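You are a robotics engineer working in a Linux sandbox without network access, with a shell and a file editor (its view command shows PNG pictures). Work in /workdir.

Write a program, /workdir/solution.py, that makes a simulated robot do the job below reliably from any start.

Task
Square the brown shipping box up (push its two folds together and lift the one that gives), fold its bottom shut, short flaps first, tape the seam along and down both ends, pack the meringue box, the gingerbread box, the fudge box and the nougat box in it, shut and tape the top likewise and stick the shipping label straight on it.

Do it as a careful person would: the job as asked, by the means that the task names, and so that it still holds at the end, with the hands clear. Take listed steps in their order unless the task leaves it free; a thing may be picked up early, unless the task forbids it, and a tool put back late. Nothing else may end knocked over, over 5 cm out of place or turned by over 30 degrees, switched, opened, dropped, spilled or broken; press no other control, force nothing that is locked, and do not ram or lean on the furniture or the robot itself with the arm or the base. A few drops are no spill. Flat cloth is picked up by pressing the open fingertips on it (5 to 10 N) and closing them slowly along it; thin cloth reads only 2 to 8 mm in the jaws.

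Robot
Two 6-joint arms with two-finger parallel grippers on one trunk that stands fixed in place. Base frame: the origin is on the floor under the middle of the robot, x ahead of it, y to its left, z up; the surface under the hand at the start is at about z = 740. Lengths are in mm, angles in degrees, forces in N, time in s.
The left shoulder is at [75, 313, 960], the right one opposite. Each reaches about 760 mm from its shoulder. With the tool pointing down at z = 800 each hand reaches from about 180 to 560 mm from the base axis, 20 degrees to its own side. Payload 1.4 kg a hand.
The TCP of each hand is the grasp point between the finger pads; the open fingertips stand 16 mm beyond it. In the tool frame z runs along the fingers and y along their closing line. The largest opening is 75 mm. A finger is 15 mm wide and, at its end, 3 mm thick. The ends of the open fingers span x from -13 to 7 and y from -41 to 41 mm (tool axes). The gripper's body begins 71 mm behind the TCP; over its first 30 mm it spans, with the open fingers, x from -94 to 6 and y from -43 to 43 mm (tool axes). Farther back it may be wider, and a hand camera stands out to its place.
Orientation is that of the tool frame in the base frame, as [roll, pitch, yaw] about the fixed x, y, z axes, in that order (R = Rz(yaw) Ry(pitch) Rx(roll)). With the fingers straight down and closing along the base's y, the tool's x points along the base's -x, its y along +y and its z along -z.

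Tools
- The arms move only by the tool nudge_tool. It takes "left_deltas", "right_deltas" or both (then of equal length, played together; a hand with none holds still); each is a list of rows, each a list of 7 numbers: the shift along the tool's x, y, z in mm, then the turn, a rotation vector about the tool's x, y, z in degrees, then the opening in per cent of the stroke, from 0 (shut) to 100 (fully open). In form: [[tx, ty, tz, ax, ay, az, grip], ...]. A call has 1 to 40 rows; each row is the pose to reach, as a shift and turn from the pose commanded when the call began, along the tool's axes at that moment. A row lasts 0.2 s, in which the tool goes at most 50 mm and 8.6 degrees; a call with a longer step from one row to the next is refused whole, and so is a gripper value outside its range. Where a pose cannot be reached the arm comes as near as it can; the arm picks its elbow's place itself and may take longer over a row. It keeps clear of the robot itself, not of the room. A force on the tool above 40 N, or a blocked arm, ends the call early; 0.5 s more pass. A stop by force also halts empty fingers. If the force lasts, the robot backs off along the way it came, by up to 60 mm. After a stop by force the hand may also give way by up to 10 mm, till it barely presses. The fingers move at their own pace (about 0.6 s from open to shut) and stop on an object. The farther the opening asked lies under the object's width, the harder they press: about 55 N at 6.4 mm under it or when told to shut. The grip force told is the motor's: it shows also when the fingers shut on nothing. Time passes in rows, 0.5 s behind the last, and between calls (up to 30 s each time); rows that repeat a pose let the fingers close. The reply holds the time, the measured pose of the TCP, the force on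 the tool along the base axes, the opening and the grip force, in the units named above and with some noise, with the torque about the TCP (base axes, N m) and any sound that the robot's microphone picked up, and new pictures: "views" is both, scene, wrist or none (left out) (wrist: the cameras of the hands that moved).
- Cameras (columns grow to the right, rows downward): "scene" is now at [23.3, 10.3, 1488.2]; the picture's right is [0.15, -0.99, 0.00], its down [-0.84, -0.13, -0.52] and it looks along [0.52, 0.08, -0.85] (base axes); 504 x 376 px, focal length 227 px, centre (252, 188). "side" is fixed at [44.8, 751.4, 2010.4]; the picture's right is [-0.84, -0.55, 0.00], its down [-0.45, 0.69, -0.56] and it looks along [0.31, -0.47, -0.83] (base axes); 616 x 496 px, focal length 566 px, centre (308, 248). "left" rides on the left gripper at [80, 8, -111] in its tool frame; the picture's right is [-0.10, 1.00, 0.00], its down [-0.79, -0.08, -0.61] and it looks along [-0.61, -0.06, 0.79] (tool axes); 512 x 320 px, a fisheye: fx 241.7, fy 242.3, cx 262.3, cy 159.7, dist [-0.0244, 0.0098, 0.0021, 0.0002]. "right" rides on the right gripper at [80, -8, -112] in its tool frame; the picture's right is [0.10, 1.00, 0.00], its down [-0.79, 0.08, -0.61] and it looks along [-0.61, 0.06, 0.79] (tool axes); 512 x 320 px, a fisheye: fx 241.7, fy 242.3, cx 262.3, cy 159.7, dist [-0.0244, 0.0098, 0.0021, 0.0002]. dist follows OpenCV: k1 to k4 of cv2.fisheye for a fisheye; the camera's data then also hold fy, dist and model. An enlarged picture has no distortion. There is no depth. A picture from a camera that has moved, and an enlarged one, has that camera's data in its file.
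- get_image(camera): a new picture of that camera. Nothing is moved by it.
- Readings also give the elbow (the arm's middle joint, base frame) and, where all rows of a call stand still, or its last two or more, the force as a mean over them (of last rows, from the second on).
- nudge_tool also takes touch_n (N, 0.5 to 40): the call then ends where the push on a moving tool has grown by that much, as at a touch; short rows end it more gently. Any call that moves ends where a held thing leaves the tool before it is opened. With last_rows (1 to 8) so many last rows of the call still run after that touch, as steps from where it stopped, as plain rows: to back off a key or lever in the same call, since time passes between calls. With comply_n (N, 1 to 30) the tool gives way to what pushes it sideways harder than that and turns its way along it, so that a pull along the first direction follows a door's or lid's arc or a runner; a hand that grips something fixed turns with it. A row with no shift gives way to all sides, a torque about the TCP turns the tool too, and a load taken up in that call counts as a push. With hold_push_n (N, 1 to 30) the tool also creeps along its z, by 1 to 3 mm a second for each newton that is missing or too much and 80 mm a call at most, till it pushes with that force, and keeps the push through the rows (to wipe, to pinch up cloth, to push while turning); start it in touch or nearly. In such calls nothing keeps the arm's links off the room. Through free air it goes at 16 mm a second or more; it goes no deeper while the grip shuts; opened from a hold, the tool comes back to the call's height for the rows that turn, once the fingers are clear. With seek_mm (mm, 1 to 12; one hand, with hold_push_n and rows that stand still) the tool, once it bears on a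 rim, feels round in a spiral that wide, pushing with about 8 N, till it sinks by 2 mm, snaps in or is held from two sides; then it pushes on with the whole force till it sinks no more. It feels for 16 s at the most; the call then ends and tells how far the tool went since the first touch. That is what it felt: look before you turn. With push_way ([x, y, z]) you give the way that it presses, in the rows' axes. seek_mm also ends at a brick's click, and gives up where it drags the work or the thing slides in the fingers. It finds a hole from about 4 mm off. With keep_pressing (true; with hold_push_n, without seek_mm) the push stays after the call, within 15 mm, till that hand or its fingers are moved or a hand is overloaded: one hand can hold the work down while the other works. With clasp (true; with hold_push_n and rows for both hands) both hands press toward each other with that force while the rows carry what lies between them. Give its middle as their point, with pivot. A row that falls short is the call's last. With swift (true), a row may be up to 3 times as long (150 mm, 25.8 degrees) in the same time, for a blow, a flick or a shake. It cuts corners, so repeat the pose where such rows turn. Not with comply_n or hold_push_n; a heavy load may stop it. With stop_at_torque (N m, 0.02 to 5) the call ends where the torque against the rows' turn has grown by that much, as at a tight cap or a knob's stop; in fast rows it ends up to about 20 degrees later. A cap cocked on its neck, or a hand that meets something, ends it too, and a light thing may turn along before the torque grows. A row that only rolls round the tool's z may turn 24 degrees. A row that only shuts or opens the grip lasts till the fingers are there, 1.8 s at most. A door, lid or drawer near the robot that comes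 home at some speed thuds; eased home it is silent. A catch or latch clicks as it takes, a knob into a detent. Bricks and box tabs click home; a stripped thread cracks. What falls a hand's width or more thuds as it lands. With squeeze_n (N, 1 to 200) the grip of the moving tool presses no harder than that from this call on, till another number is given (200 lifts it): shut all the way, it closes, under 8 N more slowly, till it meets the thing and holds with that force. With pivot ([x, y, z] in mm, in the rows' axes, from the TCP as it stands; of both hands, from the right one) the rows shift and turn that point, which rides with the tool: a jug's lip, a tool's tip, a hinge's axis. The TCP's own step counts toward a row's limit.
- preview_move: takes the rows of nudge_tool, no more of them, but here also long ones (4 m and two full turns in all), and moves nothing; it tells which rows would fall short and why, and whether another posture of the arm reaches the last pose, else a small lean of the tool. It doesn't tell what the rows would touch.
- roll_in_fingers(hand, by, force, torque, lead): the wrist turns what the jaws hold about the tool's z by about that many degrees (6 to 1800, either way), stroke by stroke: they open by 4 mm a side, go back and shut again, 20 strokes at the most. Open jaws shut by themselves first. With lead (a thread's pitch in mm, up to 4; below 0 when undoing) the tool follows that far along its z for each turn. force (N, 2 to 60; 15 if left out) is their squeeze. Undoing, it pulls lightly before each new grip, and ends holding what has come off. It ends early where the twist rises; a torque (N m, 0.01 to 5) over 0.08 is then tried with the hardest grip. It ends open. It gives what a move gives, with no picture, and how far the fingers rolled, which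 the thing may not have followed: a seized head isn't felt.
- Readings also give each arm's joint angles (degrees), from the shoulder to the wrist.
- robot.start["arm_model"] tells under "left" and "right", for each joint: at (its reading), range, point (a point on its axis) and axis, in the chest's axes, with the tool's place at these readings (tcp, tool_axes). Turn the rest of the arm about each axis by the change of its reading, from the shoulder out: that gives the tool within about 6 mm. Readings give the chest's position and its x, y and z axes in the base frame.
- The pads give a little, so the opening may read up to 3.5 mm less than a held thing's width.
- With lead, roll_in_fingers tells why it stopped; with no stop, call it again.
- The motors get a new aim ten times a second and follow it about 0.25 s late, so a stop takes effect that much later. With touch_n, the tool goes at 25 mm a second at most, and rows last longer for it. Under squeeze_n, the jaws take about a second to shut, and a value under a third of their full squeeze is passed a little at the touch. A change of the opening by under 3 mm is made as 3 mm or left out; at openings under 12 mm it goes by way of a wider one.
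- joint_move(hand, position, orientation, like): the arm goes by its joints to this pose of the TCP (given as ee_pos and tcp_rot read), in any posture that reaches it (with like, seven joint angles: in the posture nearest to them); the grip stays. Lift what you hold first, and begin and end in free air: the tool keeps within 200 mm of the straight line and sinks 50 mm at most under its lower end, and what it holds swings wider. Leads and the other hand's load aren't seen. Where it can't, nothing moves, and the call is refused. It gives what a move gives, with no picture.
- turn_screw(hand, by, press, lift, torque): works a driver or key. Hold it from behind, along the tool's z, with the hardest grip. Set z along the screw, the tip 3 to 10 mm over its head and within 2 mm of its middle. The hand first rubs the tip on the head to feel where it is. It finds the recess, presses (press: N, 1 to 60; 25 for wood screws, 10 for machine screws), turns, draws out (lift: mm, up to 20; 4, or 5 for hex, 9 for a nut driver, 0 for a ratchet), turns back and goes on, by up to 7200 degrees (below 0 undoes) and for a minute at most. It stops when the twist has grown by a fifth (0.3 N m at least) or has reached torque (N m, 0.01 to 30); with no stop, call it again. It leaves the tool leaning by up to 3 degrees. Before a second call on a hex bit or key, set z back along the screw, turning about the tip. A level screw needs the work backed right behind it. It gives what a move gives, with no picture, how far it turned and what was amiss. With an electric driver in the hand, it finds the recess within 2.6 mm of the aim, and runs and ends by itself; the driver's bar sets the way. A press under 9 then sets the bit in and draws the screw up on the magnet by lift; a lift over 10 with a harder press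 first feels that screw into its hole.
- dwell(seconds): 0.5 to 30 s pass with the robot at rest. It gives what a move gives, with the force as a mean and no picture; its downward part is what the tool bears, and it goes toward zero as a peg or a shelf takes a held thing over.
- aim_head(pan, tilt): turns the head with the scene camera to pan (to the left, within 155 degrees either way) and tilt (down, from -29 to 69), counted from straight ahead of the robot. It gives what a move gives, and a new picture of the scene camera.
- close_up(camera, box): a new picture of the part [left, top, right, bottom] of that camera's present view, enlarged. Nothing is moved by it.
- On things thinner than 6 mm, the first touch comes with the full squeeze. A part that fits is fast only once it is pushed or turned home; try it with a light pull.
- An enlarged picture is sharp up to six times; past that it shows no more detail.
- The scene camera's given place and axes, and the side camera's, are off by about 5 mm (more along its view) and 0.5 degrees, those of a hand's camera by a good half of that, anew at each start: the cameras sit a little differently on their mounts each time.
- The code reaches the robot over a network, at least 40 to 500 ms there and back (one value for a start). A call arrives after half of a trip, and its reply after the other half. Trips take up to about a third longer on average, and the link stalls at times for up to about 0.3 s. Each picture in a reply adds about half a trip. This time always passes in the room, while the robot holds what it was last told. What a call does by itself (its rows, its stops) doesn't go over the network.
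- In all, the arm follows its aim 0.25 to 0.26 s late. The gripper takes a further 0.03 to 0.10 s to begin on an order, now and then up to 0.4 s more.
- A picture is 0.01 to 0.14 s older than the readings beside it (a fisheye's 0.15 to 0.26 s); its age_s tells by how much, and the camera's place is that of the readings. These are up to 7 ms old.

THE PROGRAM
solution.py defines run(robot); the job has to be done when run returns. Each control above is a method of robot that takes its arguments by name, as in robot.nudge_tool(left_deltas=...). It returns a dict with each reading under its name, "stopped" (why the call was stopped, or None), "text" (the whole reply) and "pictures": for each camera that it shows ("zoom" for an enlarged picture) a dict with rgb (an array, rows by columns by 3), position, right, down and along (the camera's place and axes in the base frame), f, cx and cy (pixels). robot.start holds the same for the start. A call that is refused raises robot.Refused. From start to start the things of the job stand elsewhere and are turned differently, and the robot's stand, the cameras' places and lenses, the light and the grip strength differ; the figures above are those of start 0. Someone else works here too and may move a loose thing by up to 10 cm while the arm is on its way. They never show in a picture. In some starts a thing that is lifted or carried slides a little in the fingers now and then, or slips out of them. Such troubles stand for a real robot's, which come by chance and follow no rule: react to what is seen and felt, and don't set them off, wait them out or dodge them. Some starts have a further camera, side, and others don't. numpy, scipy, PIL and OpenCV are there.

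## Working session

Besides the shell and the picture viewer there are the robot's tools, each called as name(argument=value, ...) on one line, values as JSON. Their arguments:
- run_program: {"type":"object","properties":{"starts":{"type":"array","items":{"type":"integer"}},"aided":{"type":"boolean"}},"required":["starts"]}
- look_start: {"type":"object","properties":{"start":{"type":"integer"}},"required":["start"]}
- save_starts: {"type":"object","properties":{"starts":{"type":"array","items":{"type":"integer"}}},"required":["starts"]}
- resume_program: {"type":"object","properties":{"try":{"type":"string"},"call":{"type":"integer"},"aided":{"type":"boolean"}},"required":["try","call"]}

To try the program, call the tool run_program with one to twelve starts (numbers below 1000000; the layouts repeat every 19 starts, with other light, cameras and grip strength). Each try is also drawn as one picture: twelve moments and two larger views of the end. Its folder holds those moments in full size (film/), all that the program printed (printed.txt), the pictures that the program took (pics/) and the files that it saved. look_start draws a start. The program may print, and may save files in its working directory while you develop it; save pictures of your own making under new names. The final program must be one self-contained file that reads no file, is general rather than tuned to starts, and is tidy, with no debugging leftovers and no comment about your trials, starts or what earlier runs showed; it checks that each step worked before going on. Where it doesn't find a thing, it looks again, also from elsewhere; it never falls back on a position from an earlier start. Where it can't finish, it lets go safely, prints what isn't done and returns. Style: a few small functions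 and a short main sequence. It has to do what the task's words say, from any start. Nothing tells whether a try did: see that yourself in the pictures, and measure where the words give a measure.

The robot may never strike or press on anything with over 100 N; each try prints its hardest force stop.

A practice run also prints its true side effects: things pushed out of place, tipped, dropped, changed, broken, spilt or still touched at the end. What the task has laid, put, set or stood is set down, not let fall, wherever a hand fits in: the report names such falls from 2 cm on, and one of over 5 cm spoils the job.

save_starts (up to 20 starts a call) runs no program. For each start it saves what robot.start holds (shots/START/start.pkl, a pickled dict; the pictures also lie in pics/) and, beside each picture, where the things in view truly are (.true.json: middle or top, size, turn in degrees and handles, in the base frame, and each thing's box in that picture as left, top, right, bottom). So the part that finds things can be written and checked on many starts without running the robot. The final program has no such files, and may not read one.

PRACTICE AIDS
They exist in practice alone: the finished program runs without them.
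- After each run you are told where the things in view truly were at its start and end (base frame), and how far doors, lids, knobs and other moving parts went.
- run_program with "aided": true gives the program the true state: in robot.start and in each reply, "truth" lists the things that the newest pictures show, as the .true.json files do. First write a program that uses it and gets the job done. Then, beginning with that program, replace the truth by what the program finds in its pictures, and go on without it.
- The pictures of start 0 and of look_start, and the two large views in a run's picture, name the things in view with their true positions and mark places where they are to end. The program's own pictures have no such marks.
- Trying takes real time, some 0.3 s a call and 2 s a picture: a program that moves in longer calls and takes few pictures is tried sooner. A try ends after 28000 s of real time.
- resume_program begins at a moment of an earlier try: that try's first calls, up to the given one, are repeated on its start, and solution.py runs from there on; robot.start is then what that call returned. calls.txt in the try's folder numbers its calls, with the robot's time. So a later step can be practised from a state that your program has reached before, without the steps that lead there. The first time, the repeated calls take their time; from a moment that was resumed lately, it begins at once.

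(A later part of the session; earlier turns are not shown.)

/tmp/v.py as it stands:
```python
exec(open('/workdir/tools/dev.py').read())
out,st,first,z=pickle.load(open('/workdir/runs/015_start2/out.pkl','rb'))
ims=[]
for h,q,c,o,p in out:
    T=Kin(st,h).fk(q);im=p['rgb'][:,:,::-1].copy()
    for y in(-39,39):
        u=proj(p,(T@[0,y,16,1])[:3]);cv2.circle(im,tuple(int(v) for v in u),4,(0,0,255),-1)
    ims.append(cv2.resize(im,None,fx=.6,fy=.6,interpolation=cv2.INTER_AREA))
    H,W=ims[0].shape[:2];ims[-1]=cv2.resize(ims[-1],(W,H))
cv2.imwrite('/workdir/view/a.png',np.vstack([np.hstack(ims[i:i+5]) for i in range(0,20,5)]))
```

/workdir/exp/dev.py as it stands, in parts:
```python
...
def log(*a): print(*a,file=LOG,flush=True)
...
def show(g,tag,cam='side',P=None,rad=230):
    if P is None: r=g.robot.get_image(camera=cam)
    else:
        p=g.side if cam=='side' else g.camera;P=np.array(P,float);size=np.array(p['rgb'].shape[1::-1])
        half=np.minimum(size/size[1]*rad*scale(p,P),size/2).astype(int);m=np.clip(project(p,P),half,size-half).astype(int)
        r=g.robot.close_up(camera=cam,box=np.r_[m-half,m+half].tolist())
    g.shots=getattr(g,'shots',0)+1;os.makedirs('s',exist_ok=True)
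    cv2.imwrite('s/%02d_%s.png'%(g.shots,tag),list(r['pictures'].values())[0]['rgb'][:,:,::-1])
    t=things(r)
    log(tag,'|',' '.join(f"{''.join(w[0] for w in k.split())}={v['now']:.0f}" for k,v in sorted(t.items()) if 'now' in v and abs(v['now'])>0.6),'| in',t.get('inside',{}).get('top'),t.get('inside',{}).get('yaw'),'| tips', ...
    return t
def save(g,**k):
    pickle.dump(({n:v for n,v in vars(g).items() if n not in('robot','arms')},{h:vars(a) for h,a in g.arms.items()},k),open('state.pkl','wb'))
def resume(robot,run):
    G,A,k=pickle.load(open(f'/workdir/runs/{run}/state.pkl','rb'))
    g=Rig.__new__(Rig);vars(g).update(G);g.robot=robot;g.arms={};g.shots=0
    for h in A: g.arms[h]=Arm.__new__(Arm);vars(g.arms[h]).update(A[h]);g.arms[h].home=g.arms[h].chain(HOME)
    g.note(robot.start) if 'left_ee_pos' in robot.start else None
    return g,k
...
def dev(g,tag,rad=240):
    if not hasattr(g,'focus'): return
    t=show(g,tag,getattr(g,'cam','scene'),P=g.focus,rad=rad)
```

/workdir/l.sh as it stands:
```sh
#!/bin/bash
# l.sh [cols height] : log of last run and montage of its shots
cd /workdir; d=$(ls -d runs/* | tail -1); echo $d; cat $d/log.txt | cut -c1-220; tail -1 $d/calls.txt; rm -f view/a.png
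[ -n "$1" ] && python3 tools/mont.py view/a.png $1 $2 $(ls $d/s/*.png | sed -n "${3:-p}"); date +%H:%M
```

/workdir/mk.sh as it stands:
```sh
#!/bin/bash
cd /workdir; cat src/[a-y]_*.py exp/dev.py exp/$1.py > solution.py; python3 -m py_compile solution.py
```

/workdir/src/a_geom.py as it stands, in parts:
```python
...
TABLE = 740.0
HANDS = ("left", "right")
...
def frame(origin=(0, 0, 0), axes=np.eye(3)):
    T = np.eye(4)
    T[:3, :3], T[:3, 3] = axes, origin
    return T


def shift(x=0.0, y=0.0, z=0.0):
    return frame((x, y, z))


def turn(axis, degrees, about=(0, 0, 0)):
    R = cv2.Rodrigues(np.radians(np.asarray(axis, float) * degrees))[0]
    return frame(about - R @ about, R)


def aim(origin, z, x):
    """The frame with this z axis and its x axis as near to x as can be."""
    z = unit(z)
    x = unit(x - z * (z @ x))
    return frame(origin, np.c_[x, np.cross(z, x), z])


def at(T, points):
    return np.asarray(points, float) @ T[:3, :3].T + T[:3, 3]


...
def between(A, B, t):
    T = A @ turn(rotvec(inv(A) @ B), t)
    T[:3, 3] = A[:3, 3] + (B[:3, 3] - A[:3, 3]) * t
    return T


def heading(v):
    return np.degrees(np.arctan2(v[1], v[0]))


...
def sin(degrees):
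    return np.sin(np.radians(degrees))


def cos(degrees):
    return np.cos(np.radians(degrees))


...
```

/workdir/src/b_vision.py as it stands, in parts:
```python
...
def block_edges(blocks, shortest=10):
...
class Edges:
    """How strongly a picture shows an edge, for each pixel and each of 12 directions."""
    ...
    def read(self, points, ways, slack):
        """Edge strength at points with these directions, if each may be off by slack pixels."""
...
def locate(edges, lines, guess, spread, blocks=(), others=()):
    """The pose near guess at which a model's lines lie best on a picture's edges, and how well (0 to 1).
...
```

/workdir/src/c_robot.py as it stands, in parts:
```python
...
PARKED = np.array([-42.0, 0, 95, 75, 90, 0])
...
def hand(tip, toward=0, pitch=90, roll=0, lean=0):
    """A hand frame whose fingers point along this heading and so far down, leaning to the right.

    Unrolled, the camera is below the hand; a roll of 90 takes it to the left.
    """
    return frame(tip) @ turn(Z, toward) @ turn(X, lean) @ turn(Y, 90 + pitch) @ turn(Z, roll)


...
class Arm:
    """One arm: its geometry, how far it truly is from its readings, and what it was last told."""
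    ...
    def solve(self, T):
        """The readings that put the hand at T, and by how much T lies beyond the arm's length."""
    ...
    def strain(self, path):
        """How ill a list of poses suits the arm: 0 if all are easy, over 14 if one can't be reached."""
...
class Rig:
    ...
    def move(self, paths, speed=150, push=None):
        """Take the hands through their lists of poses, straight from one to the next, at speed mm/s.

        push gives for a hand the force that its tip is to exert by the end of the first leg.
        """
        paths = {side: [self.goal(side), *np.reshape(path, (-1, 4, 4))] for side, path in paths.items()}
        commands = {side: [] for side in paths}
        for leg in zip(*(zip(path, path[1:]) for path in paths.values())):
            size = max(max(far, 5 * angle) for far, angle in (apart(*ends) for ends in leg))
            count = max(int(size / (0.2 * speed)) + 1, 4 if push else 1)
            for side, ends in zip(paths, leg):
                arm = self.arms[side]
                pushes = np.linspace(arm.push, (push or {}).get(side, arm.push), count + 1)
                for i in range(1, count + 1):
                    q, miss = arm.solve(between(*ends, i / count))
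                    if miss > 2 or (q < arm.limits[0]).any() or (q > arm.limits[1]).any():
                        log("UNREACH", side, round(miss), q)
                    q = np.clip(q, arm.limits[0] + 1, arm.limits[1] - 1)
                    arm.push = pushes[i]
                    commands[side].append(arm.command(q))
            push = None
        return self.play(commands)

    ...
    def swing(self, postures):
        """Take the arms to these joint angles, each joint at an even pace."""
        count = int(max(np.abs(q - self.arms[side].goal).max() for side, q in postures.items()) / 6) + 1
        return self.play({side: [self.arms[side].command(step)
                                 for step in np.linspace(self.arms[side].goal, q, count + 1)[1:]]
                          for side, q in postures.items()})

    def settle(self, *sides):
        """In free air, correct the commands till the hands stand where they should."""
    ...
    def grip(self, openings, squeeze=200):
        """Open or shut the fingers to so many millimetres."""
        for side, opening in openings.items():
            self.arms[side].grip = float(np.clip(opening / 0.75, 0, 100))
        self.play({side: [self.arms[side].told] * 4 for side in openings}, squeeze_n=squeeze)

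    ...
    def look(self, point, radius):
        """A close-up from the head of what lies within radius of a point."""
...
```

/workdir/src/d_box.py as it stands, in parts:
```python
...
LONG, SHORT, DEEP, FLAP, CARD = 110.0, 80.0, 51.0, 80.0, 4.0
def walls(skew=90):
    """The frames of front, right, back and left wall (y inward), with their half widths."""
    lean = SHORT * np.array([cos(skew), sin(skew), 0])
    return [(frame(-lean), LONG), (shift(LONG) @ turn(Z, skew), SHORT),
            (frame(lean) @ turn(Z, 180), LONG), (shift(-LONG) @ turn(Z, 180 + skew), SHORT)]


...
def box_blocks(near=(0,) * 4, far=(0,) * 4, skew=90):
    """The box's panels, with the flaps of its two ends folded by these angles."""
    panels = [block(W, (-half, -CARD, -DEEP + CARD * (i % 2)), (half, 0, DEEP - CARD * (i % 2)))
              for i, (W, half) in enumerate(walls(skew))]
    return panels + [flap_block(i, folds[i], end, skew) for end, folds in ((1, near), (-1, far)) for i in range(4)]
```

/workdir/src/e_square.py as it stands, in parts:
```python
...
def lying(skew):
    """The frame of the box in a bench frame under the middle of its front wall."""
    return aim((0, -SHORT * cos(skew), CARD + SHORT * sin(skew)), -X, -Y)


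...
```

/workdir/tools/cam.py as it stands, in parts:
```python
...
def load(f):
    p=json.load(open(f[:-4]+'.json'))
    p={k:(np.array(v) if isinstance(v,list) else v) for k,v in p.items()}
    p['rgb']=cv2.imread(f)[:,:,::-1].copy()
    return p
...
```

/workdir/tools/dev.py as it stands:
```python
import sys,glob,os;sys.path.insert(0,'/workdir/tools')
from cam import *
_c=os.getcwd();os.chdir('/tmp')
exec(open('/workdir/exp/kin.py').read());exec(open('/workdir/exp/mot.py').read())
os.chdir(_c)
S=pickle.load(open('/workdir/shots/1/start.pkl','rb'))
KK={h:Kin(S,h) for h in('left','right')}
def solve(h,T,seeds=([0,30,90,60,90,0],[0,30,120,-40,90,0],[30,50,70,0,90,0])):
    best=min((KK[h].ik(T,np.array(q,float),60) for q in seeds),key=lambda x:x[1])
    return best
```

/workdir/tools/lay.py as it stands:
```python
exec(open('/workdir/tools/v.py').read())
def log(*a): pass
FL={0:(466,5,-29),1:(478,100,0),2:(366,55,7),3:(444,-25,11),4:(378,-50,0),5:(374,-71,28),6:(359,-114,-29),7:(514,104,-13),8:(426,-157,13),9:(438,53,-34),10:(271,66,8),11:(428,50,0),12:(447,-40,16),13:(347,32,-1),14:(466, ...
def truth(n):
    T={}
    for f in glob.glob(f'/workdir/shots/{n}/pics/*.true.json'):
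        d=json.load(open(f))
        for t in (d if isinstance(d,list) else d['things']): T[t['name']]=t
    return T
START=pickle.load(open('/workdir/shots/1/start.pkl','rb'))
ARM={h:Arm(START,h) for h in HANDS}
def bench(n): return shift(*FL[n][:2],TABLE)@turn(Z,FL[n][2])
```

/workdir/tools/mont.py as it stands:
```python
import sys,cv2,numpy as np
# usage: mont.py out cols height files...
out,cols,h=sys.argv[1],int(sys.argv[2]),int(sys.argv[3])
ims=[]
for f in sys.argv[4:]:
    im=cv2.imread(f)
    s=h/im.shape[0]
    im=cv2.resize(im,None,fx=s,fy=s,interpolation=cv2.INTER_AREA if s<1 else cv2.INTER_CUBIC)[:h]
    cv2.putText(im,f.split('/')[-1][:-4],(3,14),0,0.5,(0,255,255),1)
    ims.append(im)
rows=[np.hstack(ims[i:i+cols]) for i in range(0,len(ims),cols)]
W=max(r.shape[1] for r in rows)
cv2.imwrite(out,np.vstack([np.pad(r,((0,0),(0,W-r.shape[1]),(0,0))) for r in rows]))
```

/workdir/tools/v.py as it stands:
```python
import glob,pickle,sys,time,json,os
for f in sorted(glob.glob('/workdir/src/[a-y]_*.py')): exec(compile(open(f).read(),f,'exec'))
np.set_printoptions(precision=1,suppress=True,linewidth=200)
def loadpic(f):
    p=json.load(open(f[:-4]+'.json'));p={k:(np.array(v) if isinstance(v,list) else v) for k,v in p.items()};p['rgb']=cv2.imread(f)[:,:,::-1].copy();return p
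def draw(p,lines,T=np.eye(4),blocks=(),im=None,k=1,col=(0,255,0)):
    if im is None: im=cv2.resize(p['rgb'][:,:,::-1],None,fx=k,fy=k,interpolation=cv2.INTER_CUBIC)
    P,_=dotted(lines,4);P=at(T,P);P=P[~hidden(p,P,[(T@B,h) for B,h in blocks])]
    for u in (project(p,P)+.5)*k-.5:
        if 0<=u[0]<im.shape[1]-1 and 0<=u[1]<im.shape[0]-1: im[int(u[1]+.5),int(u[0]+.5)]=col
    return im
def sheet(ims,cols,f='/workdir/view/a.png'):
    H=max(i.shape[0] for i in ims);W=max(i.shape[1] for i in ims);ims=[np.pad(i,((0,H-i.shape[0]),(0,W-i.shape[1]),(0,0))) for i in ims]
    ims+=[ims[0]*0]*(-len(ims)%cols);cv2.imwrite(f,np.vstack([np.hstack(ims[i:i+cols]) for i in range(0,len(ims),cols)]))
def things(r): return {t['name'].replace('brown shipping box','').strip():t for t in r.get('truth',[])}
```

```bash
cd /workdir
cat > /tmp/a.py <<'E'
exec(open('/workdir/tools/lay.py').read())
def gun(S,s,z,e): return S@frame((s,0,z),np.array([[-cos(e),0,-sin(e)],[-sin(e),0,cos(e)],[0,1,0]]).T)@shift(-229,34,0)
K=[(-132,-55,100),(-126,12,100),(-60,12,70),(122,12,35),(126,-55,30),(126,-60,55)]
a=ARM['right']
for g in (0,15,30):
  grasp=hand((30,0,-10),0,90-g,180)
  print('g',g)
  for cx in (400,450,490):
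   for sg in (105,120,135,150,165):
    r=[]
    for cy in (-160,-100,-40,20,80):
        r.append('%3d/%3d'%tuple(min(999,a.strain([gun(shift(cx,cy,top)@turn(Z,sg),*k)@grasp for k in K])) for top in (926,850)))
    print('  ',cx,sg,'  '.join(r))
E
time python3 /tmp/a.py
```

```text
g 0
   400 105  47/ 47   47/ 47   47/ 47   47/ 47   97/ 94
   400 120  98/106   98/ 98   98/ 98   98/ 98   98/ 98
   400 135 128/150  128/140  128/131  128/128  128/128
   400 150 150/184  139/165  136/154  136/144  136/136
   400 165 151/227  140/206  132/160  122/146  122/135
   450 105   0/  0    0/  0    0/  0    0/  0   58/ 55
   450 120  48/ 54   48/ 48   48/ 48   48/ 48   48/ 48
   450 135  78/100   78/ 90   78/ 81   78/ 78   78/ 78
   450 150 100/134   89/115   86/104   86/ 94   86/ 86
   450 165  94/274   90/147   81/109   72/ 95   72/ 85
   490 105   0/  0    0/  0    0/  0   12/  7   68/ 65
   490 120   8/ 13    8/  8    8/  8    8/  8    8/  8
   490 135  38/ 58   38/ 49   38/ 40   38/ 38   38/ 38
   490 150  58/ 88   47/ 73   46/ 63   46/ 53   46/ 46
   490 165  51/201   48/ 88   39/ 65   32/ 53   40/ 44
g 15
   400 105  52/ 52   53/ 53   57/ 54  114/ 99  172/160
   400 120 113/113  113/113  113/113  113/113  141/129
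   400 135 153/153  153/153  153/153  153/153  153/153
   400 150 170/179  169/169  169/169  169/169  169/169
   400 165 170/188  168/180  160/167  160/160  160/160
   450 105   2/  2    2/  2   12/  2   68/ 51  125/111
   450 120  63/ 63   63/ 63   63/ 63   63/ 63   92/ 82
   450 135 103/103  103/103  103/103  103/103  103/103
   450 150 122/131  119/119  119/119  119/119  119/119
   450 165 122/139  119/131  110/118  110/110  110/110
   490 105   0/  0    0/  0   20/  0   75/ 56  130/115
   490 120  23/ 23   23/ 23   23/ 23   23/ 23   57/ 47
   490 135  63/ 63   63/ 63   63/ 63   63/ 63   63/ 63
   490 150  81/ 90   79/ 79   79/ 79   79/ 79   79/ 79
   490 165 135/100  103/ 90   91/ 77   90/ 70   97/ 70
g 30
   400 105  63/ 45  122/ 90  181/157  244/223  307/287
   400 120 116/116  116/116  128/116  182/163  239/223
   400 135 167/167  167/167  167/167  167/167  182/167
   400 150 193/193  193/193  193/193  193/193  193/193
   400 165 193/204  193/197  193/193  193/193  193/193
   450 105   0/  0   59/ 26  120/ 89  181/153  241/219
   450 120  66/ 66   66/ 66   69/ 66  124/102  180/163
   450 135 117/117  117/117  117/117  117/117  125/117
   450 150 143/143  143/143  143/143  143/143  143/143
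   450 165 164/161  143/152  143/143  143/143  143/143
   490 105   0/  0   56/ 26  113/ 86  171/149  230/212
   490 120  26/ 26   26/ 26   28/ 26   83/ 60  138/120
   490 135  77/ 77   77/ 77   77/ 77   77/ 77   84/ 77
   490 150 121/103  103/103  103/103  103/103  103/103
   490 165 195/151  174/130  160/116  155/117  162/125
real	0m1.755s
user	0m1.415s
sys	0m0.206s
```

```bash
cd /workdir; cat > /tmp/a.py <<'E'
exec(open('/workdir/tools/lay.py').read())
def clasp(c,yaw,side,phi,alpha,roll):
    s=1 if side=='left' else -1
    return frame(c)@turn(Z,yaw)@shift(y=s*114)@turn(Y,phi)@hand((0,0,0),-s*alpha,0,s*roll)
for alpha,roll in ((35,0),(50,0),(50,-90),(65,-90),(65,90)):
  print('alpha',alpha,'roll',roll)
  for c,yaw in (((400,0),0),((450,0),0),((450,-150),0),((450,80),0),((450,0),25),((490,0),0)):
    r=[]
    for z in (824,930):
      ok=[p for p in range(-20,140,5) if max(ARM[h].strain(clasp((*c,z),yaw,h,p,alpha,roll)) for h in HANDS)<9]
      r.append((ok[0],ok[-1]) if ok else None)
    print('  ',c,yaw,r)
E
time python3 /tmp/a.py
```

```text
alpha 35 roll 0
   (400, 0) 0 [(25, 120), (5, 105)]
   (450, 0) 0 [(20, 110), (5, 100)]
   (450, -150) 0 [(15, 100), (5, 90)]
   (450, 80) 0 [(20, 105), (5, 95)]
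   (450, 0) 25 [(20, 80), (5, 70)]
   (490, 0) 0 [(15, 100), (0, 90)]
alpha 50 roll 0
   (400, 0) 0 [(25, 125), (5, 115)]
   (450, 0) 0 [(20, 115), (0, 105)]
   (450, -150) 0 [(15, 100), (0, 85)]
   (450, 80) 0 [(15, 110), (0, 95)]
   (450, 0) 25 [(30, 75), (5, 65)]
   (490, 0) 0 [(15, 105), (0, 95)]
alpha 50 roll -90
   (400, 0) 0 [(30, 135), (10, 120)]
   (450, 0) 0 [(20, 125), (5, 115)]
   (450, -150) 0 [(20, 45), (5, 45)]
   (450, 80) 0 [(20, 115), (5, 100)]
   (450, 0) 25 [None, (20, 30)]
   (490, 0) 0 [(15, 115), (5, 105)]
alpha 65 roll -90
   (400, 0) 0 [(25, 135), (10, 130)]
   (450, 0) 0 [(15, 130), (0, 120)]
   (450, -150) 0 [(20, 40), (20, 40)]
   (450, 80) 0 [(20, 70), (0, 70)]
   (450, 0) 25 [None, (25, 30)]
   (490, 0) 0 [(10, 125), (-5, 115)]
alpha 65 roll 90
   (400, 0) 0 [(35, 135), (15, 120)]
   (450, 0) 0 [(25, 125), (10, 115)]
   (450, -150) 0 [None, None]
   (450, 80) 0 [(30, 110), (10, 95)]
   (450, 0) 25 [None, None]
   (490, 0) 0 [(20, 115), (5, 105)]
real	0m1.780s
user	0m1.738s
sys	0m0.118s
```

```bash
cd /workdir; ls runs/043_start1/pics; cat > /tmp/a.py <<'E'
exec(open('/workdir/tools/lay.py').read())
G,A,k=pickle.load(open('runs/042_start1/state.pkl','rb'))
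f=sorted(glob.glob('runs/043_start1/pics/*zoom*.png'))[3];p=loadpic(f);p['position']=at(G['camera_error'],p['position']);print(p['rgb'].shape,p['f'],G['camera_error'][:3,3])
E=Edges(p);F=k['bench']
ims=[]
for sk in (84,87,90,93,96,99):
    B=box_blocks(skew=sk);t=time.time()
    T,s=locate(E,block_edges(B),F@shift(y=-66)@lying(sk)@shift(x=-0),(50,0,50,0,15,0),B);print(sk,T[:3,3],heading(T[:3,0]),round(s,3),round(time.time()-t,2))
    if sk in(90,93): ims.append(draw(p,block_edges(B),T,B,k=1.5))
sheet(ims,2)
E
python3 /tmp/a.py
```

```text
185_zoom.json
185_zoom.png
186_zoom.json
186_zoom.png
187_zoom.json
187_zoom.png
188_zoom.json
188_zoom.png
189_zoom.json
189_zoom.png
192_right.json
192_right.png
195_right.json
195_right.png
(376, 504, 3) 1066.7 [ 0.   0.  -7.4]
84 [527.5  31.2 823.6] -100.15732694814959 0.068 0.86
87 [538.3  27.3 823.9] -90.96375909808691 0.111 0.61
90 [536.4  22.6 824. ] -95.42618289219956 0.069 0.55
93 [538.3  18.7 823.9] -89.792391769772 0.124 0.72
96 [538.9  14.7 823.6] -89.69030528387246 0.134 0.66
99 [539.1  13.8 823. ] -89.1525328154975 0.138 0.61
```

View /workdir/view/a.png

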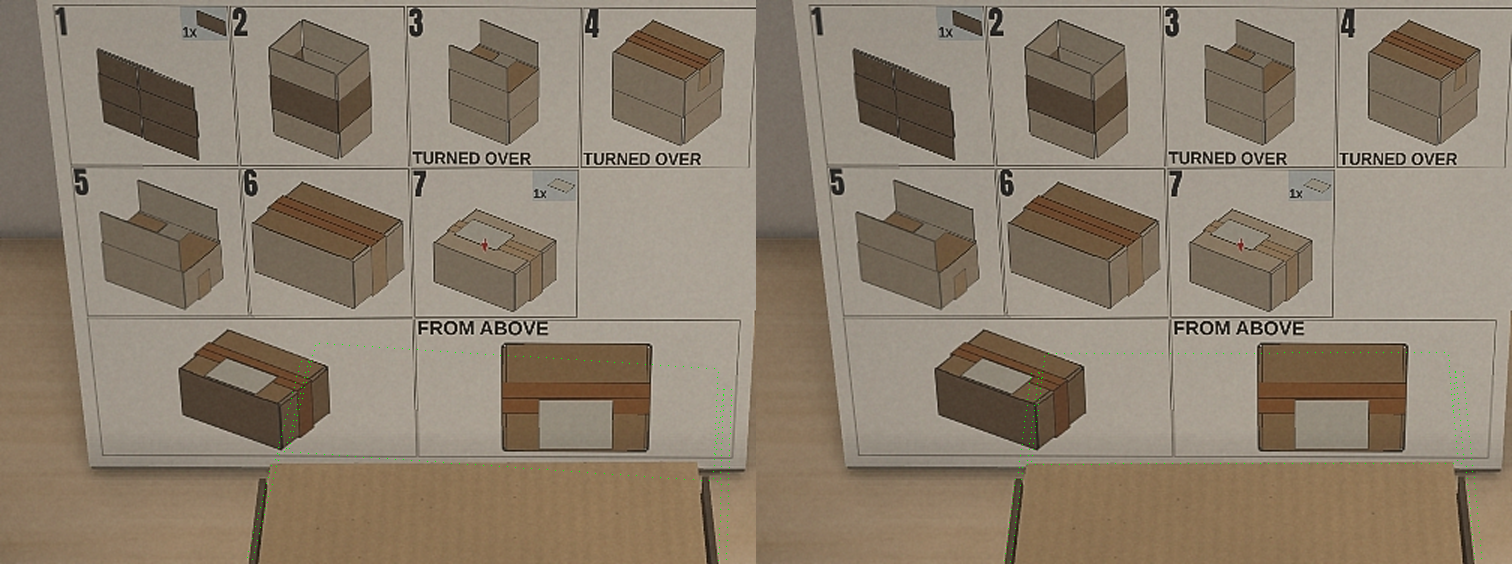

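```bash
cd /workdir; sed -i 's/\[3\];p=loadpic/[4];p=loadpic/' /tmp/a.py; python3 /tmp/a.py
```

```text
(376, 504, 3) 793.2 [ 0.   0.  -7.4]
84 [462.9  31.9 823.6] -89.71915347467267 0.43 0.85
87 [461.8  27.6 823.9] -89.76573275838041 0.439 0.7
90 [461.1  23.  824. ] -89.48311592180468 0.468 0.64
93 [462.6  19.4 823.9] -89.88101836546319 0.537 0.7
96 [462.8  17.6 823.6] -89.97814964599291 0.475 0.67
99 [463.3  13.2 823. ] -89.43155494356101 0.52 0.67
```

View /workdir/view/a.png

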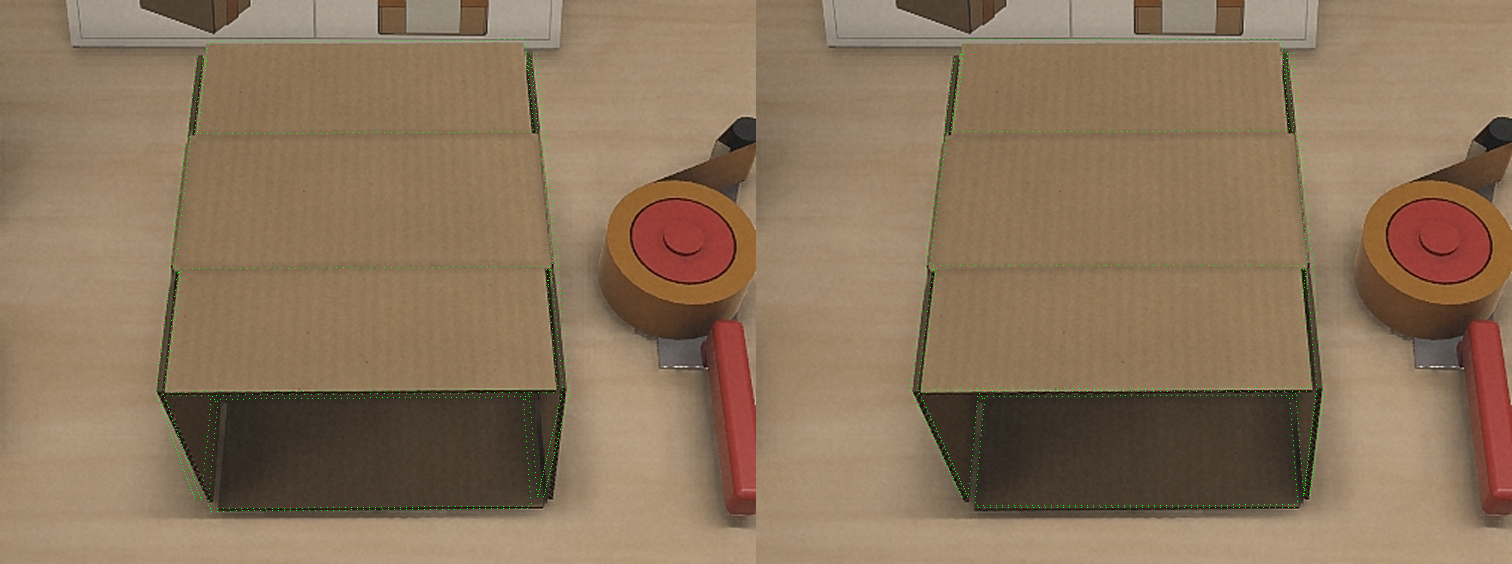

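```bash
cd /workdir; cat > src/f_clasp.py <<'E'

# ---------------------------------------------------------------- moving the box

# A seat is a level frame at the box's middle: y along the seam, x away from the robot.
WAYS = {"left": 1, "right": -1}
STANDING = aim((0, 0, 0), Z, -Y)


def clasping(seat, tilt, gap=0):
    """Both hands with their shut tips at the middle of the box's end walls."""
    return {side: seat @ shift(y=way * (LONG + CARD + 2 + gap)) @ turn(Y, tilt) @ hand((0, 0, 0), -45 * way, 0)
            for side, way in WAYS.items()}


def squeeze(rig, seat, tilt, force, speed=80):
    rig.move(clasping(seat, tilt), speed, {side: -way * force * seat[:3, 1] for side, way in WAYS.items()})


def clasp(rig, seat, tilt):
    rig.grip(dict.fromkeys(HANDS, 0))
    rig.move({side: [shift(z=130) @ T, T] for side, T in clasping(seat, tilt, 22).items()})
    rig.settle(*HANDS)
    squeeze(rig, seat, tilt, 0, 40)
    squeeze(rig, seat, tilt, 7)


def unclasp(rig, seat, tilt):
    squeeze(rig, seat, tilt, 0)
    rig.move(clasping(seat, tilt, 25), 60)
    rig.move({side: shift(z=130) @ T for side, T in clasping(seat, 60, 60).items()})


def tumble(rig, seat, spot, height):
    """Lift the box, turn its near side up and set it down at spot with its middle at this height."""
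    clasp(rig, seat, 45)
    dev(rig, "clasp")
    squeeze(rig, shift(z=25) @ seat, 45, 7)
    dev(rig, "lift")
    aloft = spot @ shift(-40, 0, np.hypot(seat[2, 3] - TABLE, height) + 18)
    squeeze(rig, between(shift(z=25) @ seat, aloft, 0.6), 48, 7)
    dev(rig, "lift2")
    squeeze(rig, aloft, 80, 7)
    dev(rig, "t80")
    squeeze(rig, aloft, 112, 7)
    dev(rig, "t112")
    squeeze(rig, spot @ shift(z=height + 8), 108, 6, 40)
    dev(rig, "low")
    squeeze(rig, spot @ shift(z=height - 8), 108, 3, 40)
    dev(rig, "down")
    unclasp(rig, spot @ shift(z=height - 4), 108)
    dev(rig, "free")
E
cat > exp/e20.py <<'E'
def run(robot):
    g,k=resume(robot,'042_start1');F=k['bench'];g.focus=np.array([450,20,880.]);g.cam='side'
    B=box_blocks(skew=93)
    T,s=locate(Edges(g.look((460,20,820),190)),block_edges(B),F@shift(y=-66)@lying(93),(50,0,50,0,15,0),B);log(T[:3,3],s)
    seat=frame(T[:3,3])@turn(Z,heading(T[:3,0])+90)@shift(-10)
    tumble(g,seat,shift(470,20,TABLE),141)
    g.swing({h:PARKED for h in HANDS});g.cam='scene';dev(g,'end');save(g)
E
python3 - <<'E'
s=open('/workdir/exp/dev.py').read()
s=s.replace("t.get('inside',{}).get('yaw'),","t.get('inside',{}).get('yaw'),'| box',t.get('',{}).get('centre'),t.get('',{}).get('tilt'),")
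open('/workdir/exp/dev.py','w').write(s)
E
./mk.sh e20
```

```text
(no output)
```

resume_program(try="042_start1", call=151, aided=true)

```text
start 1: the program ran to its end; ended at 347 s after 30 calls; force stops 0; side effects: none; picture: runs/044_start1/film.png
truly, at the start (base frame, mm): meringue box middle [409.0, 337.0, 761.0], turned -169.0 degrees; brown shipping box inside top [433.0, 180.0, 823.0], turned -90.0 degrees; gingerbread box middle [401.0, 509.0, 757.0], turned -46.0 degrees; fudge box middle [491.0, -370.0, 755.0], turned 93.0 degrees; nougat box middle [379.0, -408.0, 754.0], turned 130.0 degrees; shipping label middle [583.0, 400.0, 815.0], turned -90.0 degrees; short toadstool stem middle [448.0, -570.0, 777.0], turned -90.0 degrees; tall toadstool stem middle [498.0, -620.0, 788.0], turned -90.0 degrees; chocolate fir middle [548.0, -570.0, 795.0], turned -90.0 degrees; red tape gun middle [486.0, -204.0, 769.0], turned -2.0 degrees; short toadstool stem middle [448.0, -670.0, 777.0], turned -90.0 degrees; chocolate fir middle [548.0, -620.0, 795.0], turned -90.0 degrees; cake pillar middle [598.0, -570.0, 801.0], turned -90.0 degrees; drying block middle [523.0, -645.0, 754.0], turned -90.0 degrees; chocolate fir middle [548.0, -670.0, 795.0], turned -90.0 degrees; cake pillar middle [598.0, -620.0, 801.0], turned -90.0 degrees
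truly, at the end (base frame, mm): brown shipping box middle [439.0, 36.0, 742.0], turned -78.0 degrees; meringue box middle [409.0, 338.0, 761.0], turned -168.0 degrees; gingerbread box middle [401.0, 509.0, 757.0], turned -46.0 degrees; fudge box middle [491.0, -370.0, 755.0], turned 93.0 degrees; nougat box middle [379.0, -408.0, 754.0], turned 130.0 degrees; shipping label middle [583.0, 400.0, 815.0], turned -90.0 degrees; short toadstool stem middle [448.0, -570.0, 777.0], turned -90.0 degrees; short toadstool stem middle [448.0, -670.0, 777.0], turned -90.0 degrees; tall toadstool stem middle [498.0, -620.0, 788.0], turned -90.0 degrees; chocolate fir middle [548.0, -570.0, 795.0], turned -90.0 degrees; chocolate fir middle [548.0, -620.0, 795.0], turned -90.0 degrees; drying block middle [523.0, -645.0, 754.0], turned -90.0 degrees; chocolate fir middle [548.0, -670.0, 795.0], turned -90.0 degrees; brown shipping box left bottom flap middle [333.0, 114.0, 823.0], turned to 0.2 degrees (shut 90.0, open 0.0); cake pillar middle [598.0, -570.0, 801.0], turned -90.0 degrees; brown shipping box left wall middle [419.0, 132.0, 823.0], turned to 80.3 degrees (shut 90.0, open 0.0)
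truly, parts that move: brown shipping box left bottom flap turns from 90 (shut) to 0 (open) degrees: 0.2 at the start, 0.2 to 0.2 on the way, 0.2 at the end; brown shipping box left wall turns from 90 (shut) to 0 (open) degrees: 93.3 at the start, 74.1 to 93.3 on the way, 80.3 at the end; brown shipping box right wall turns from 90 (shut) to 0 (open) degrees: 93.3 at the start, 74.1 to 93.3 on the way, 80.3 at the end; brown shipping box right bottom flap turns from 90 (shut) to 0 (open) degrees: 0.1 at the start, 0.1 to 0.1 on the way, 0.1 at the end; brown shipping box left top flap turns from 90 (shut) to 0 (open) degrees: 0 at the start, 0 to 1.7 on the way, 1.5 at the end; brown shipping box right top flap turns from 90 (shut) to 0 (open) degrees: 0.5 at the start, 0.5 to 0.5 on the way, 0.5 at the end; brown shipping box back wall turns from 90 (shut) to 0 (open) degrees: 86.7 at the start, 86.7 to 105.9 on the way, 99.7 at the end; brown shipping box back bottom flap turns from 90 (shut) to 0 (open) degrees: 0.5 at the start, 0.4 to 0.5 on the way, 0.4 at the end
```

```bash
cd /workdir; ./l.sh 5 280
```

```text
runs/044_start1
[463.1  19.3 823.9] 0.53788185
clasp | bw=87 lw=93 rw=93 | in None None | box [474.0, 21.0, 742.0] 0 | tips [451.8 131.1 824.4] [450.9 -92.3 825.8]
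lift | bw=89 lw=91 rw=91 | in None None | box [466.0, 24.0, 758.0] 2 | tips [449.6 131.4 843.3] [447.4 -91.5 843.3]
lift2 | bw=89 lw=91 rw=91 | in [412.0, 24.0, 890.0] -89.0 | box [447.0, 25.0, 803.0] 7 | tips [436.4 131.8 887.9] [435.4 -91.5 889.5]
t80 | bw=89 lw=91 rw=91 | in [407.0, 25.0, 942.0] -90.0 | box [393.0, 26.0, 850.0] 38 | tips [431.6 132.9 920.7] [429.2 -91.1 923.1]
UNREACH left 0 [ 4.  55.2 51.5 90.4 44.8  7.4]
UNREACH right 0 [10.2 59.2 42.6 90.8 43.9 11.5]
UNREACH right 0 [10.1 63.7 35.  96.9 43.4 11.2]
t112 | bw=96 lw=84 rw=84 | in [441.0, 35.0, 949.0] -83.0 | box [393.0, 27.0, 869.0] 60 | tips [438.6 134.4 914.1] [457.5 -88.8 911. ]
UNREACH left 0 [ 3.9 58.8 46.7 88.1 44.9  7.3]
UNREACH left 0 [ 3.8 60.7 43.9 88.8 44.9  7.2]
UNREACH left 0 [ 3.8 62.8 40.9 89.7 45.   7.2]
UNREACH left 0 [ 3.8 65.1 37.5 90.8 45.1  7.1]
UNREACH left 0 [ 3.7 67.7 33.4 92.2 45.1  7.1]
UNREACH right 0 [10.  66.6 30.4 89.9 43.6 11. ]
UNREACH right 2 [ 9.9 70.4 23.9 93.7 43.7 10.9]
UNREACH right 5 [ 9.8 75.9 13.7 99.4 43.8 10.8]
UNREACH right 9 [ 9.7 76.5 13.7 99.9 43.9 10.7]
UNREACH right 12 [  9.6  77.1  13.7 100.4  44.   10.6]
UNREACH right 16 [  9.5  77.7  13.7 100.8  44.2  10.5]
low | bw=102 ftf=5 lw=78 rw=78 | in [483.0, 39.0, 931.0] -79.0 | box [435.0, 30.0, 852.0] 61 | tips [484.7 133.4 885.8] [506.  -87.  885.3]
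UNREACH left 0 [ 3.7 67.7 35.8 88.1 45.1  7.1]
UNREACH left 0 [ 3.7 67.7 36.2 88.3 45.1  7.1]
UNREACH left 0 [ 3.7 67.7 36.6 88.4 45.1  7.1]
UNREACH left 0 [ 3.7 67.7 37.  88.6 45.1  7.1]
UNREACH right 5 [ 9.5 77.9 13.7 88.4 44.2 10.5]
UNREACH right 6 [ 9.5 78.  13.7 89.8 44.2 10.5]
UNREACH right 7 [ 9.5 78.2 13.7 91.2 44.2 10.5]
UNREACH right 8 [ 9.5 78.3 13.7 92.5 44.2 10.5]
UNREACH right 9 [ 9.5 78.5 13.7 93.9 44.2 10.5]
UNREACH right 10 [ 9.5 78.7 13.7 95.2 44.2 10.5]
UNREACH right 11 [ 9.5 79.  13.7 96.5 44.2 10.5]
UNREACH right 12 [ 9.5 79.2 13.7 97.8 44.2 10.5]
UNREACH right 13 [ 9.5 79.4 13.7 99.1 44.2 10.5]
down | bw=106 ftf=1 ltf=2 lw=74 rw=74 | in None None | box [445.0, 32.0, 754.0] 7 | tips [473.3 133.5 875.1] [488.8 -89.8 838.7]
UNREACH left 0 [ 3.7 67.7 36.6 88.2 45.1  7.1]
UNREACH left 0 [ 3.7 67.6 36.4 88.8 45.1  7.1]
UNREACH left 0 [ 3.7 67.6 36.2 89.5 45.1  7.1]
UNREACH right 7 [ 9.5 79.2 13.7 90.2 44.2 10.5]
UNREACH right 9 [ 9.5 79.1 13.7 93.4 44.2 10.5]
UNREACH right 12 [ 9.5 79.  13.7 96.5 44.2 10.5]
UNREACH right 14 [ 9.5 79.  13.7 99.6 44.2 10.5]
UNREACH left 0 [ 3.2 67.8 35.8 88.1 45.2  6.4]
UNREACH left 0 [ 2.8 68.1 35.4 89.1 45.3  5.8]
UNREACH left 0 [ 2.3 68.3 35.  90.2 45.5  5.1]
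UNREACH left 0 [ 1.8 68.5 34.6 91.3 45.6  4.4]
UNREACH left 0 [ 1.3 68.8 34.1 92.4 45.7  3.8]
UNREACH left 0 [ 0.8 69.1 33.6 93.5 45.9  3.1]
UNREACH right 6 [ 9.1 78.9 13.7 89.6 44.2  9.8]
UNREACH right 8 [ 8.6 78.9 13.7 92.3 44.2  9.2]
UNREACH right 9 [ 8.2 78.9 13.7 94.8 44.3  8.5]
UNREACH right 11 [ 7.7 78.9 13.7 97.4 44.4  7.9]
UNREACH right 12 [ 7.2 79.  13.7 99.9 44.5  7.2]
UNREACH right 14 [  6.8  79.1  13.7 102.3  44.7   6.6]
STOP stopped in row 7 (right hand): the arm was blocked; the commanded pose is now the measured one []
free | bw=100 ltf=2 lw=80 rw=80 | in None None | box [439.0, 36.0, 742.0] 0 | tips [ 468.8  194.2 1004.9] [ 457.7 -154.1  998.9]
end | lw=80 | in None None | box [439.0, 36.0, 742.0] 0 | tips [256.1 472.7 998.6] [ 249.7 -496.6 1002.4]
181 346.2 s close_up
09:17
```

View /workdir/view/a.png

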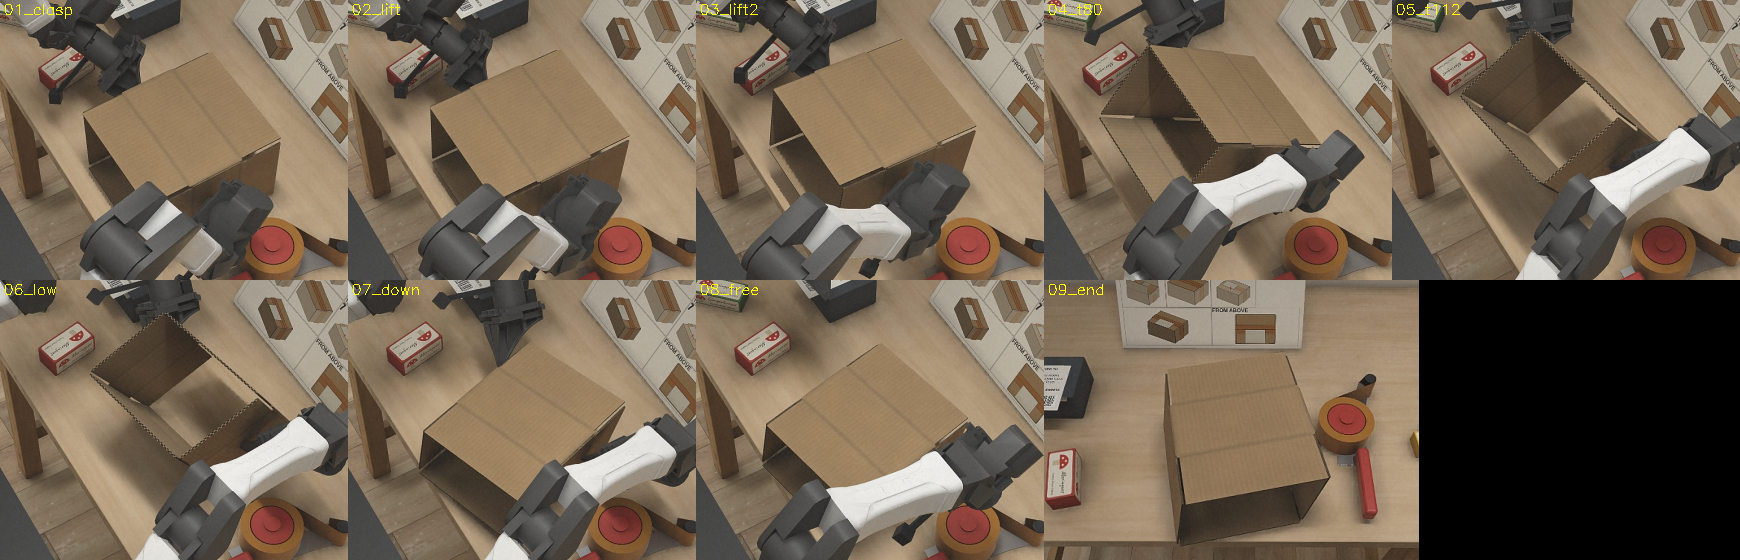

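```bash
cd /workdir; python3 - <<'E'
s=open('src/f_clasp.py').read()
i=s.index('def tumble')
s=s[:i]+'''def tumble(rig, seat, spot, height):
    """Lift the box, turn its near side up and set it down at spot with its middle at this height."""
    ahead, above = 10, 30
    hold = seat @ shift(ahead, 0, above)
    first = np.interp(hold[2, 3] - TABLE, (110, 160), (27, 12))
    aloft = spot @ shift(above - 20, 0, np.hypot(hold[2, 3] - TABLE, height - ahead) + 18)
    landed = spot @ shift(above, 0, height - ahead)
    clasp(rig, hold, first)
    dev(rig, "clasp")
    squeeze(rig, shift(z=30) @ hold, first, 7)
    dev(rig, "lift")
    squeeze(rig, aloft, first + 25, 7)
    dev(rig, "lift2")
    squeeze(rig, aloft, 88, 7)
    dev(rig, "t88")
    squeeze(rig, between(aloft, landed, 0.5), 100, 7, 40)
    dev(rig, "t100")
    squeeze(rig, landed, 105, 6, 40)
    dev(rig, "low")
    squeeze(rig, shift(z=-10) @ landed, 105, 4, 40)
    dev(rig, "down")
    unclasp(rig, shift(z=-6) @ landed, 105)
    dev(rig, "free")
'''
open('src/f_clasp.py','w').write(s)
s=open('src/c_robot.py').read()
s=s.replace('''                        log("UNREACH", side, round(miss), q)''','''                        unreach(side, round(miss), q)''')
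open('src/c_robot.py','w').write(s)
E
cat >> exp/dev.py <<'E'
UN=[0]
def unreach(*a):
    UN[0]+=1
    if UN[0]<4 or UN[0]%20==0: log('UNREACH',UN[0],*a)
E
sed -i 's/@shift(-10)$//; s/shift(470,20,TABLE),141/shift(400,20,TABLE),131/' exp/e20.py; ./mk.sh e20
```

```text
(no output)
```

resume_program(try="042_start1", call=151, aided=true)

```text
start 1: the program ran to its end; ended at 343 s after 28 calls; force stops 0; side effects: none; picture: runs/045_start1/film.png
truly, at the start (base frame, mm): meringue box middle [409.0, 337.0, 761.0], turned -169.0 degrees; brown shipping box inside top [433.0, 180.0, 823.0], turned -90.0 degrees; gingerbread box middle [401.0, 509.0, 757.0], turned -46.0 degrees; fudge box middle [491.0, -370.0, 755.0], turned 93.0 degrees; nougat box middle [379.0, -408.0, 754.0], turned 130.0 degrees; shipping label middle [583.0, 400.0, 815.0], turned -90.0 degrees; short toadstool stem middle [448.0, -570.0, 777.0], turned -90.0 degrees; tall toadstool stem middle [498.0, -620.0, 788.0], turned -90.0 degrees; chocolate fir middle [548.0, -570.0, 795.0], turned -90.0 degrees; red tape gun middle [486.0, -204.0, 769.0], turned -2.0 degrees; short toadstool stem middle [448.0, -670.0, 777.0], turned -90.0 degrees; chocolate fir middle [548.0, -620.0, 795.0], turned -90.0 degrees; cake pillar middle [598.0, -570.0, 801.0], turned -90.0 degrees; drying block middle [523.0, -645.0, 754.0], turned -90.0 degrees; chocolate fir middle [548.0, -670.0, 795.0], turned -90.0 degrees; cake pillar middle [598.0, -620.0, 801.0], turned -90.0 degrees
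truly, at the end (base frame, mm): brown shipping box middle [435.0, 25.0, 742.0], turned -90.0 degrees; meringue box middle [409.0, 338.0, 761.0], turned -168.0 degrees; gingerbread box middle [401.0, 509.0, 757.0], turned -46.0 degrees; fudge box middle [491.0, -370.0, 755.0], turned 93.0 degrees; nougat box middle [379.0, -408.0, 754.0], turned 130.0 degrees; shipping label middle [583.0, 400.0, 815.0], turned -90.0 degrees; short toadstool stem middle [448.0, -570.0, 777.0], turned -90.0 degrees; short toadstool stem middle [448.0, -670.0, 777.0], turned -90.0 degrees; tall toadstool stem middle [498.0, -620.0, 788.0], turned -90.0 degrees; chocolate fir middle [548.0, -570.0, 795.0], turned -90.0 degrees; chocolate fir middle [548.0, -620.0, 795.0], turned -90.0 degrees; brown shipping box left bottom flap middle [349.0, 137.0, 824.0], turned to 0.2 degrees (shut 90.0, open 0.0); drying block middle [523.0, -645.0, 754.0], turned -90.0 degrees; chocolate fir middle [548.0, -670.0, 795.0], turned -90.0 degrees; cake pillar middle [598.0, -570.0, 801.0], turned -90.0 degrees; brown shipping box left wall middle [436.0, 137.0, 824.0], turned to 89.7 degrees (shut 90.0, open 0.0)
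truly, parts that move: brown shipping box left bottom flap turns from 90 (shut) to 0 (open) degrees: 0.2 at the start, 0.2 to 0.2 on the way, 0.2 at the end; brown shipping box left wall turns from 90 (shut) to 0 (open) degrees: 93.3 at the start, 89.7 to 93.3 on the way, 89.7 at the end; brown shipping box right wall turns from 90 (shut) to 0 (open) degrees: 93.3 at the start, 89.7 to 93.3 on the way, 89.7 at the end; brown shipping box right bottom flap turns from 90 (shut) to 0 (open) degrees: 0.1 at the start, 0.1 to 0.1 on the way, 0.1 at the end; brown shipping box left top flap turns from 90 (shut) to 0 (open) degrees: 0 at the start, 0 to 0 on the way, 0 at the end; brown shipping box right top flap turns from 90 (shut) to 0 (open) degrees: 0.5 at the start, 0.5 to 0.5 on the way, 0.5 at the end; brown shipping box back wall turns from 90 (shut) to 0 (open) degrees: 86.7 at the start, 86.7 to 90.3 on the way, 90.3 at the end; brown shipping box back bottom flap turns from 90 (shut) to 0 (open) degrees: 0.5 at the start, 0.4 to 0.5 on the way, 0.4 at the end
```

```bash
cd /workdir; ./l.sh 5 240
```

```text
runs/045_start1
[463.1  19.3 823.9] 0.53788185
clasp | bw=89 lw=91 rw=91 | in None None | box [474.0, 22.0, 742.0] 0 | tips [470.9 130.3 855.3] [470.  -93.3 852.6]
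lift | bw=90 lw=90 rw=90 | in None None | box [469.0, 24.0, 764.0] 1 | tips [469.6 130.4 880.4] [466.5 -92.4 875.8]
lift2 | bw=90 lw=90 rw=90 | in [365.0, 24.0, 886.0] -90.0 | box [411.0, 25.0, 805.0] 1 | tips [407.4 132.1 920.7] [405.8 -92.2 919.5]
t88 | bw=90 lw=90 rw=90 | in [369.0, 25.0, 885.0] -90.0 | box [414.0, 26.0, 804.0] 1 | tips [407.6 131.9 923.5] [405.4 -92.8 920.3]
t100 | bw=90 lw=90 rw=90 | in None None | box [424.0, 26.0, 772.0] 1 | tips [417.9 132.  892.9] [414.9 -92.3 890.5]
low | bw=90 lw=90 rw=90 | in None None | box [435.0, 25.0, 742.0] 0 | tips [427.9 132.5 862.7] [425.1 -92.4 862.1]
down | bw=90 lw=90 rw=90 | in None None | box [435.0, 25.0, 742.0] 0 | tips [427.6 132.3 855.5] [426.8 -93.3 856. ]
free | bw=90 lw=90 rw=90 | in None None | box [435.0, 25.0, 742.0] 0 | tips [429.5 194.8 984.3] [ 426.8 -154.7  983.6]
end | lw=90 | in None None | box [435.0, 25.0, 742.0] 0 | tips [256.7 471.5 997.8] [ 248.2 -495.4 1000.1]
179 342.4 s close_up
09:19
```

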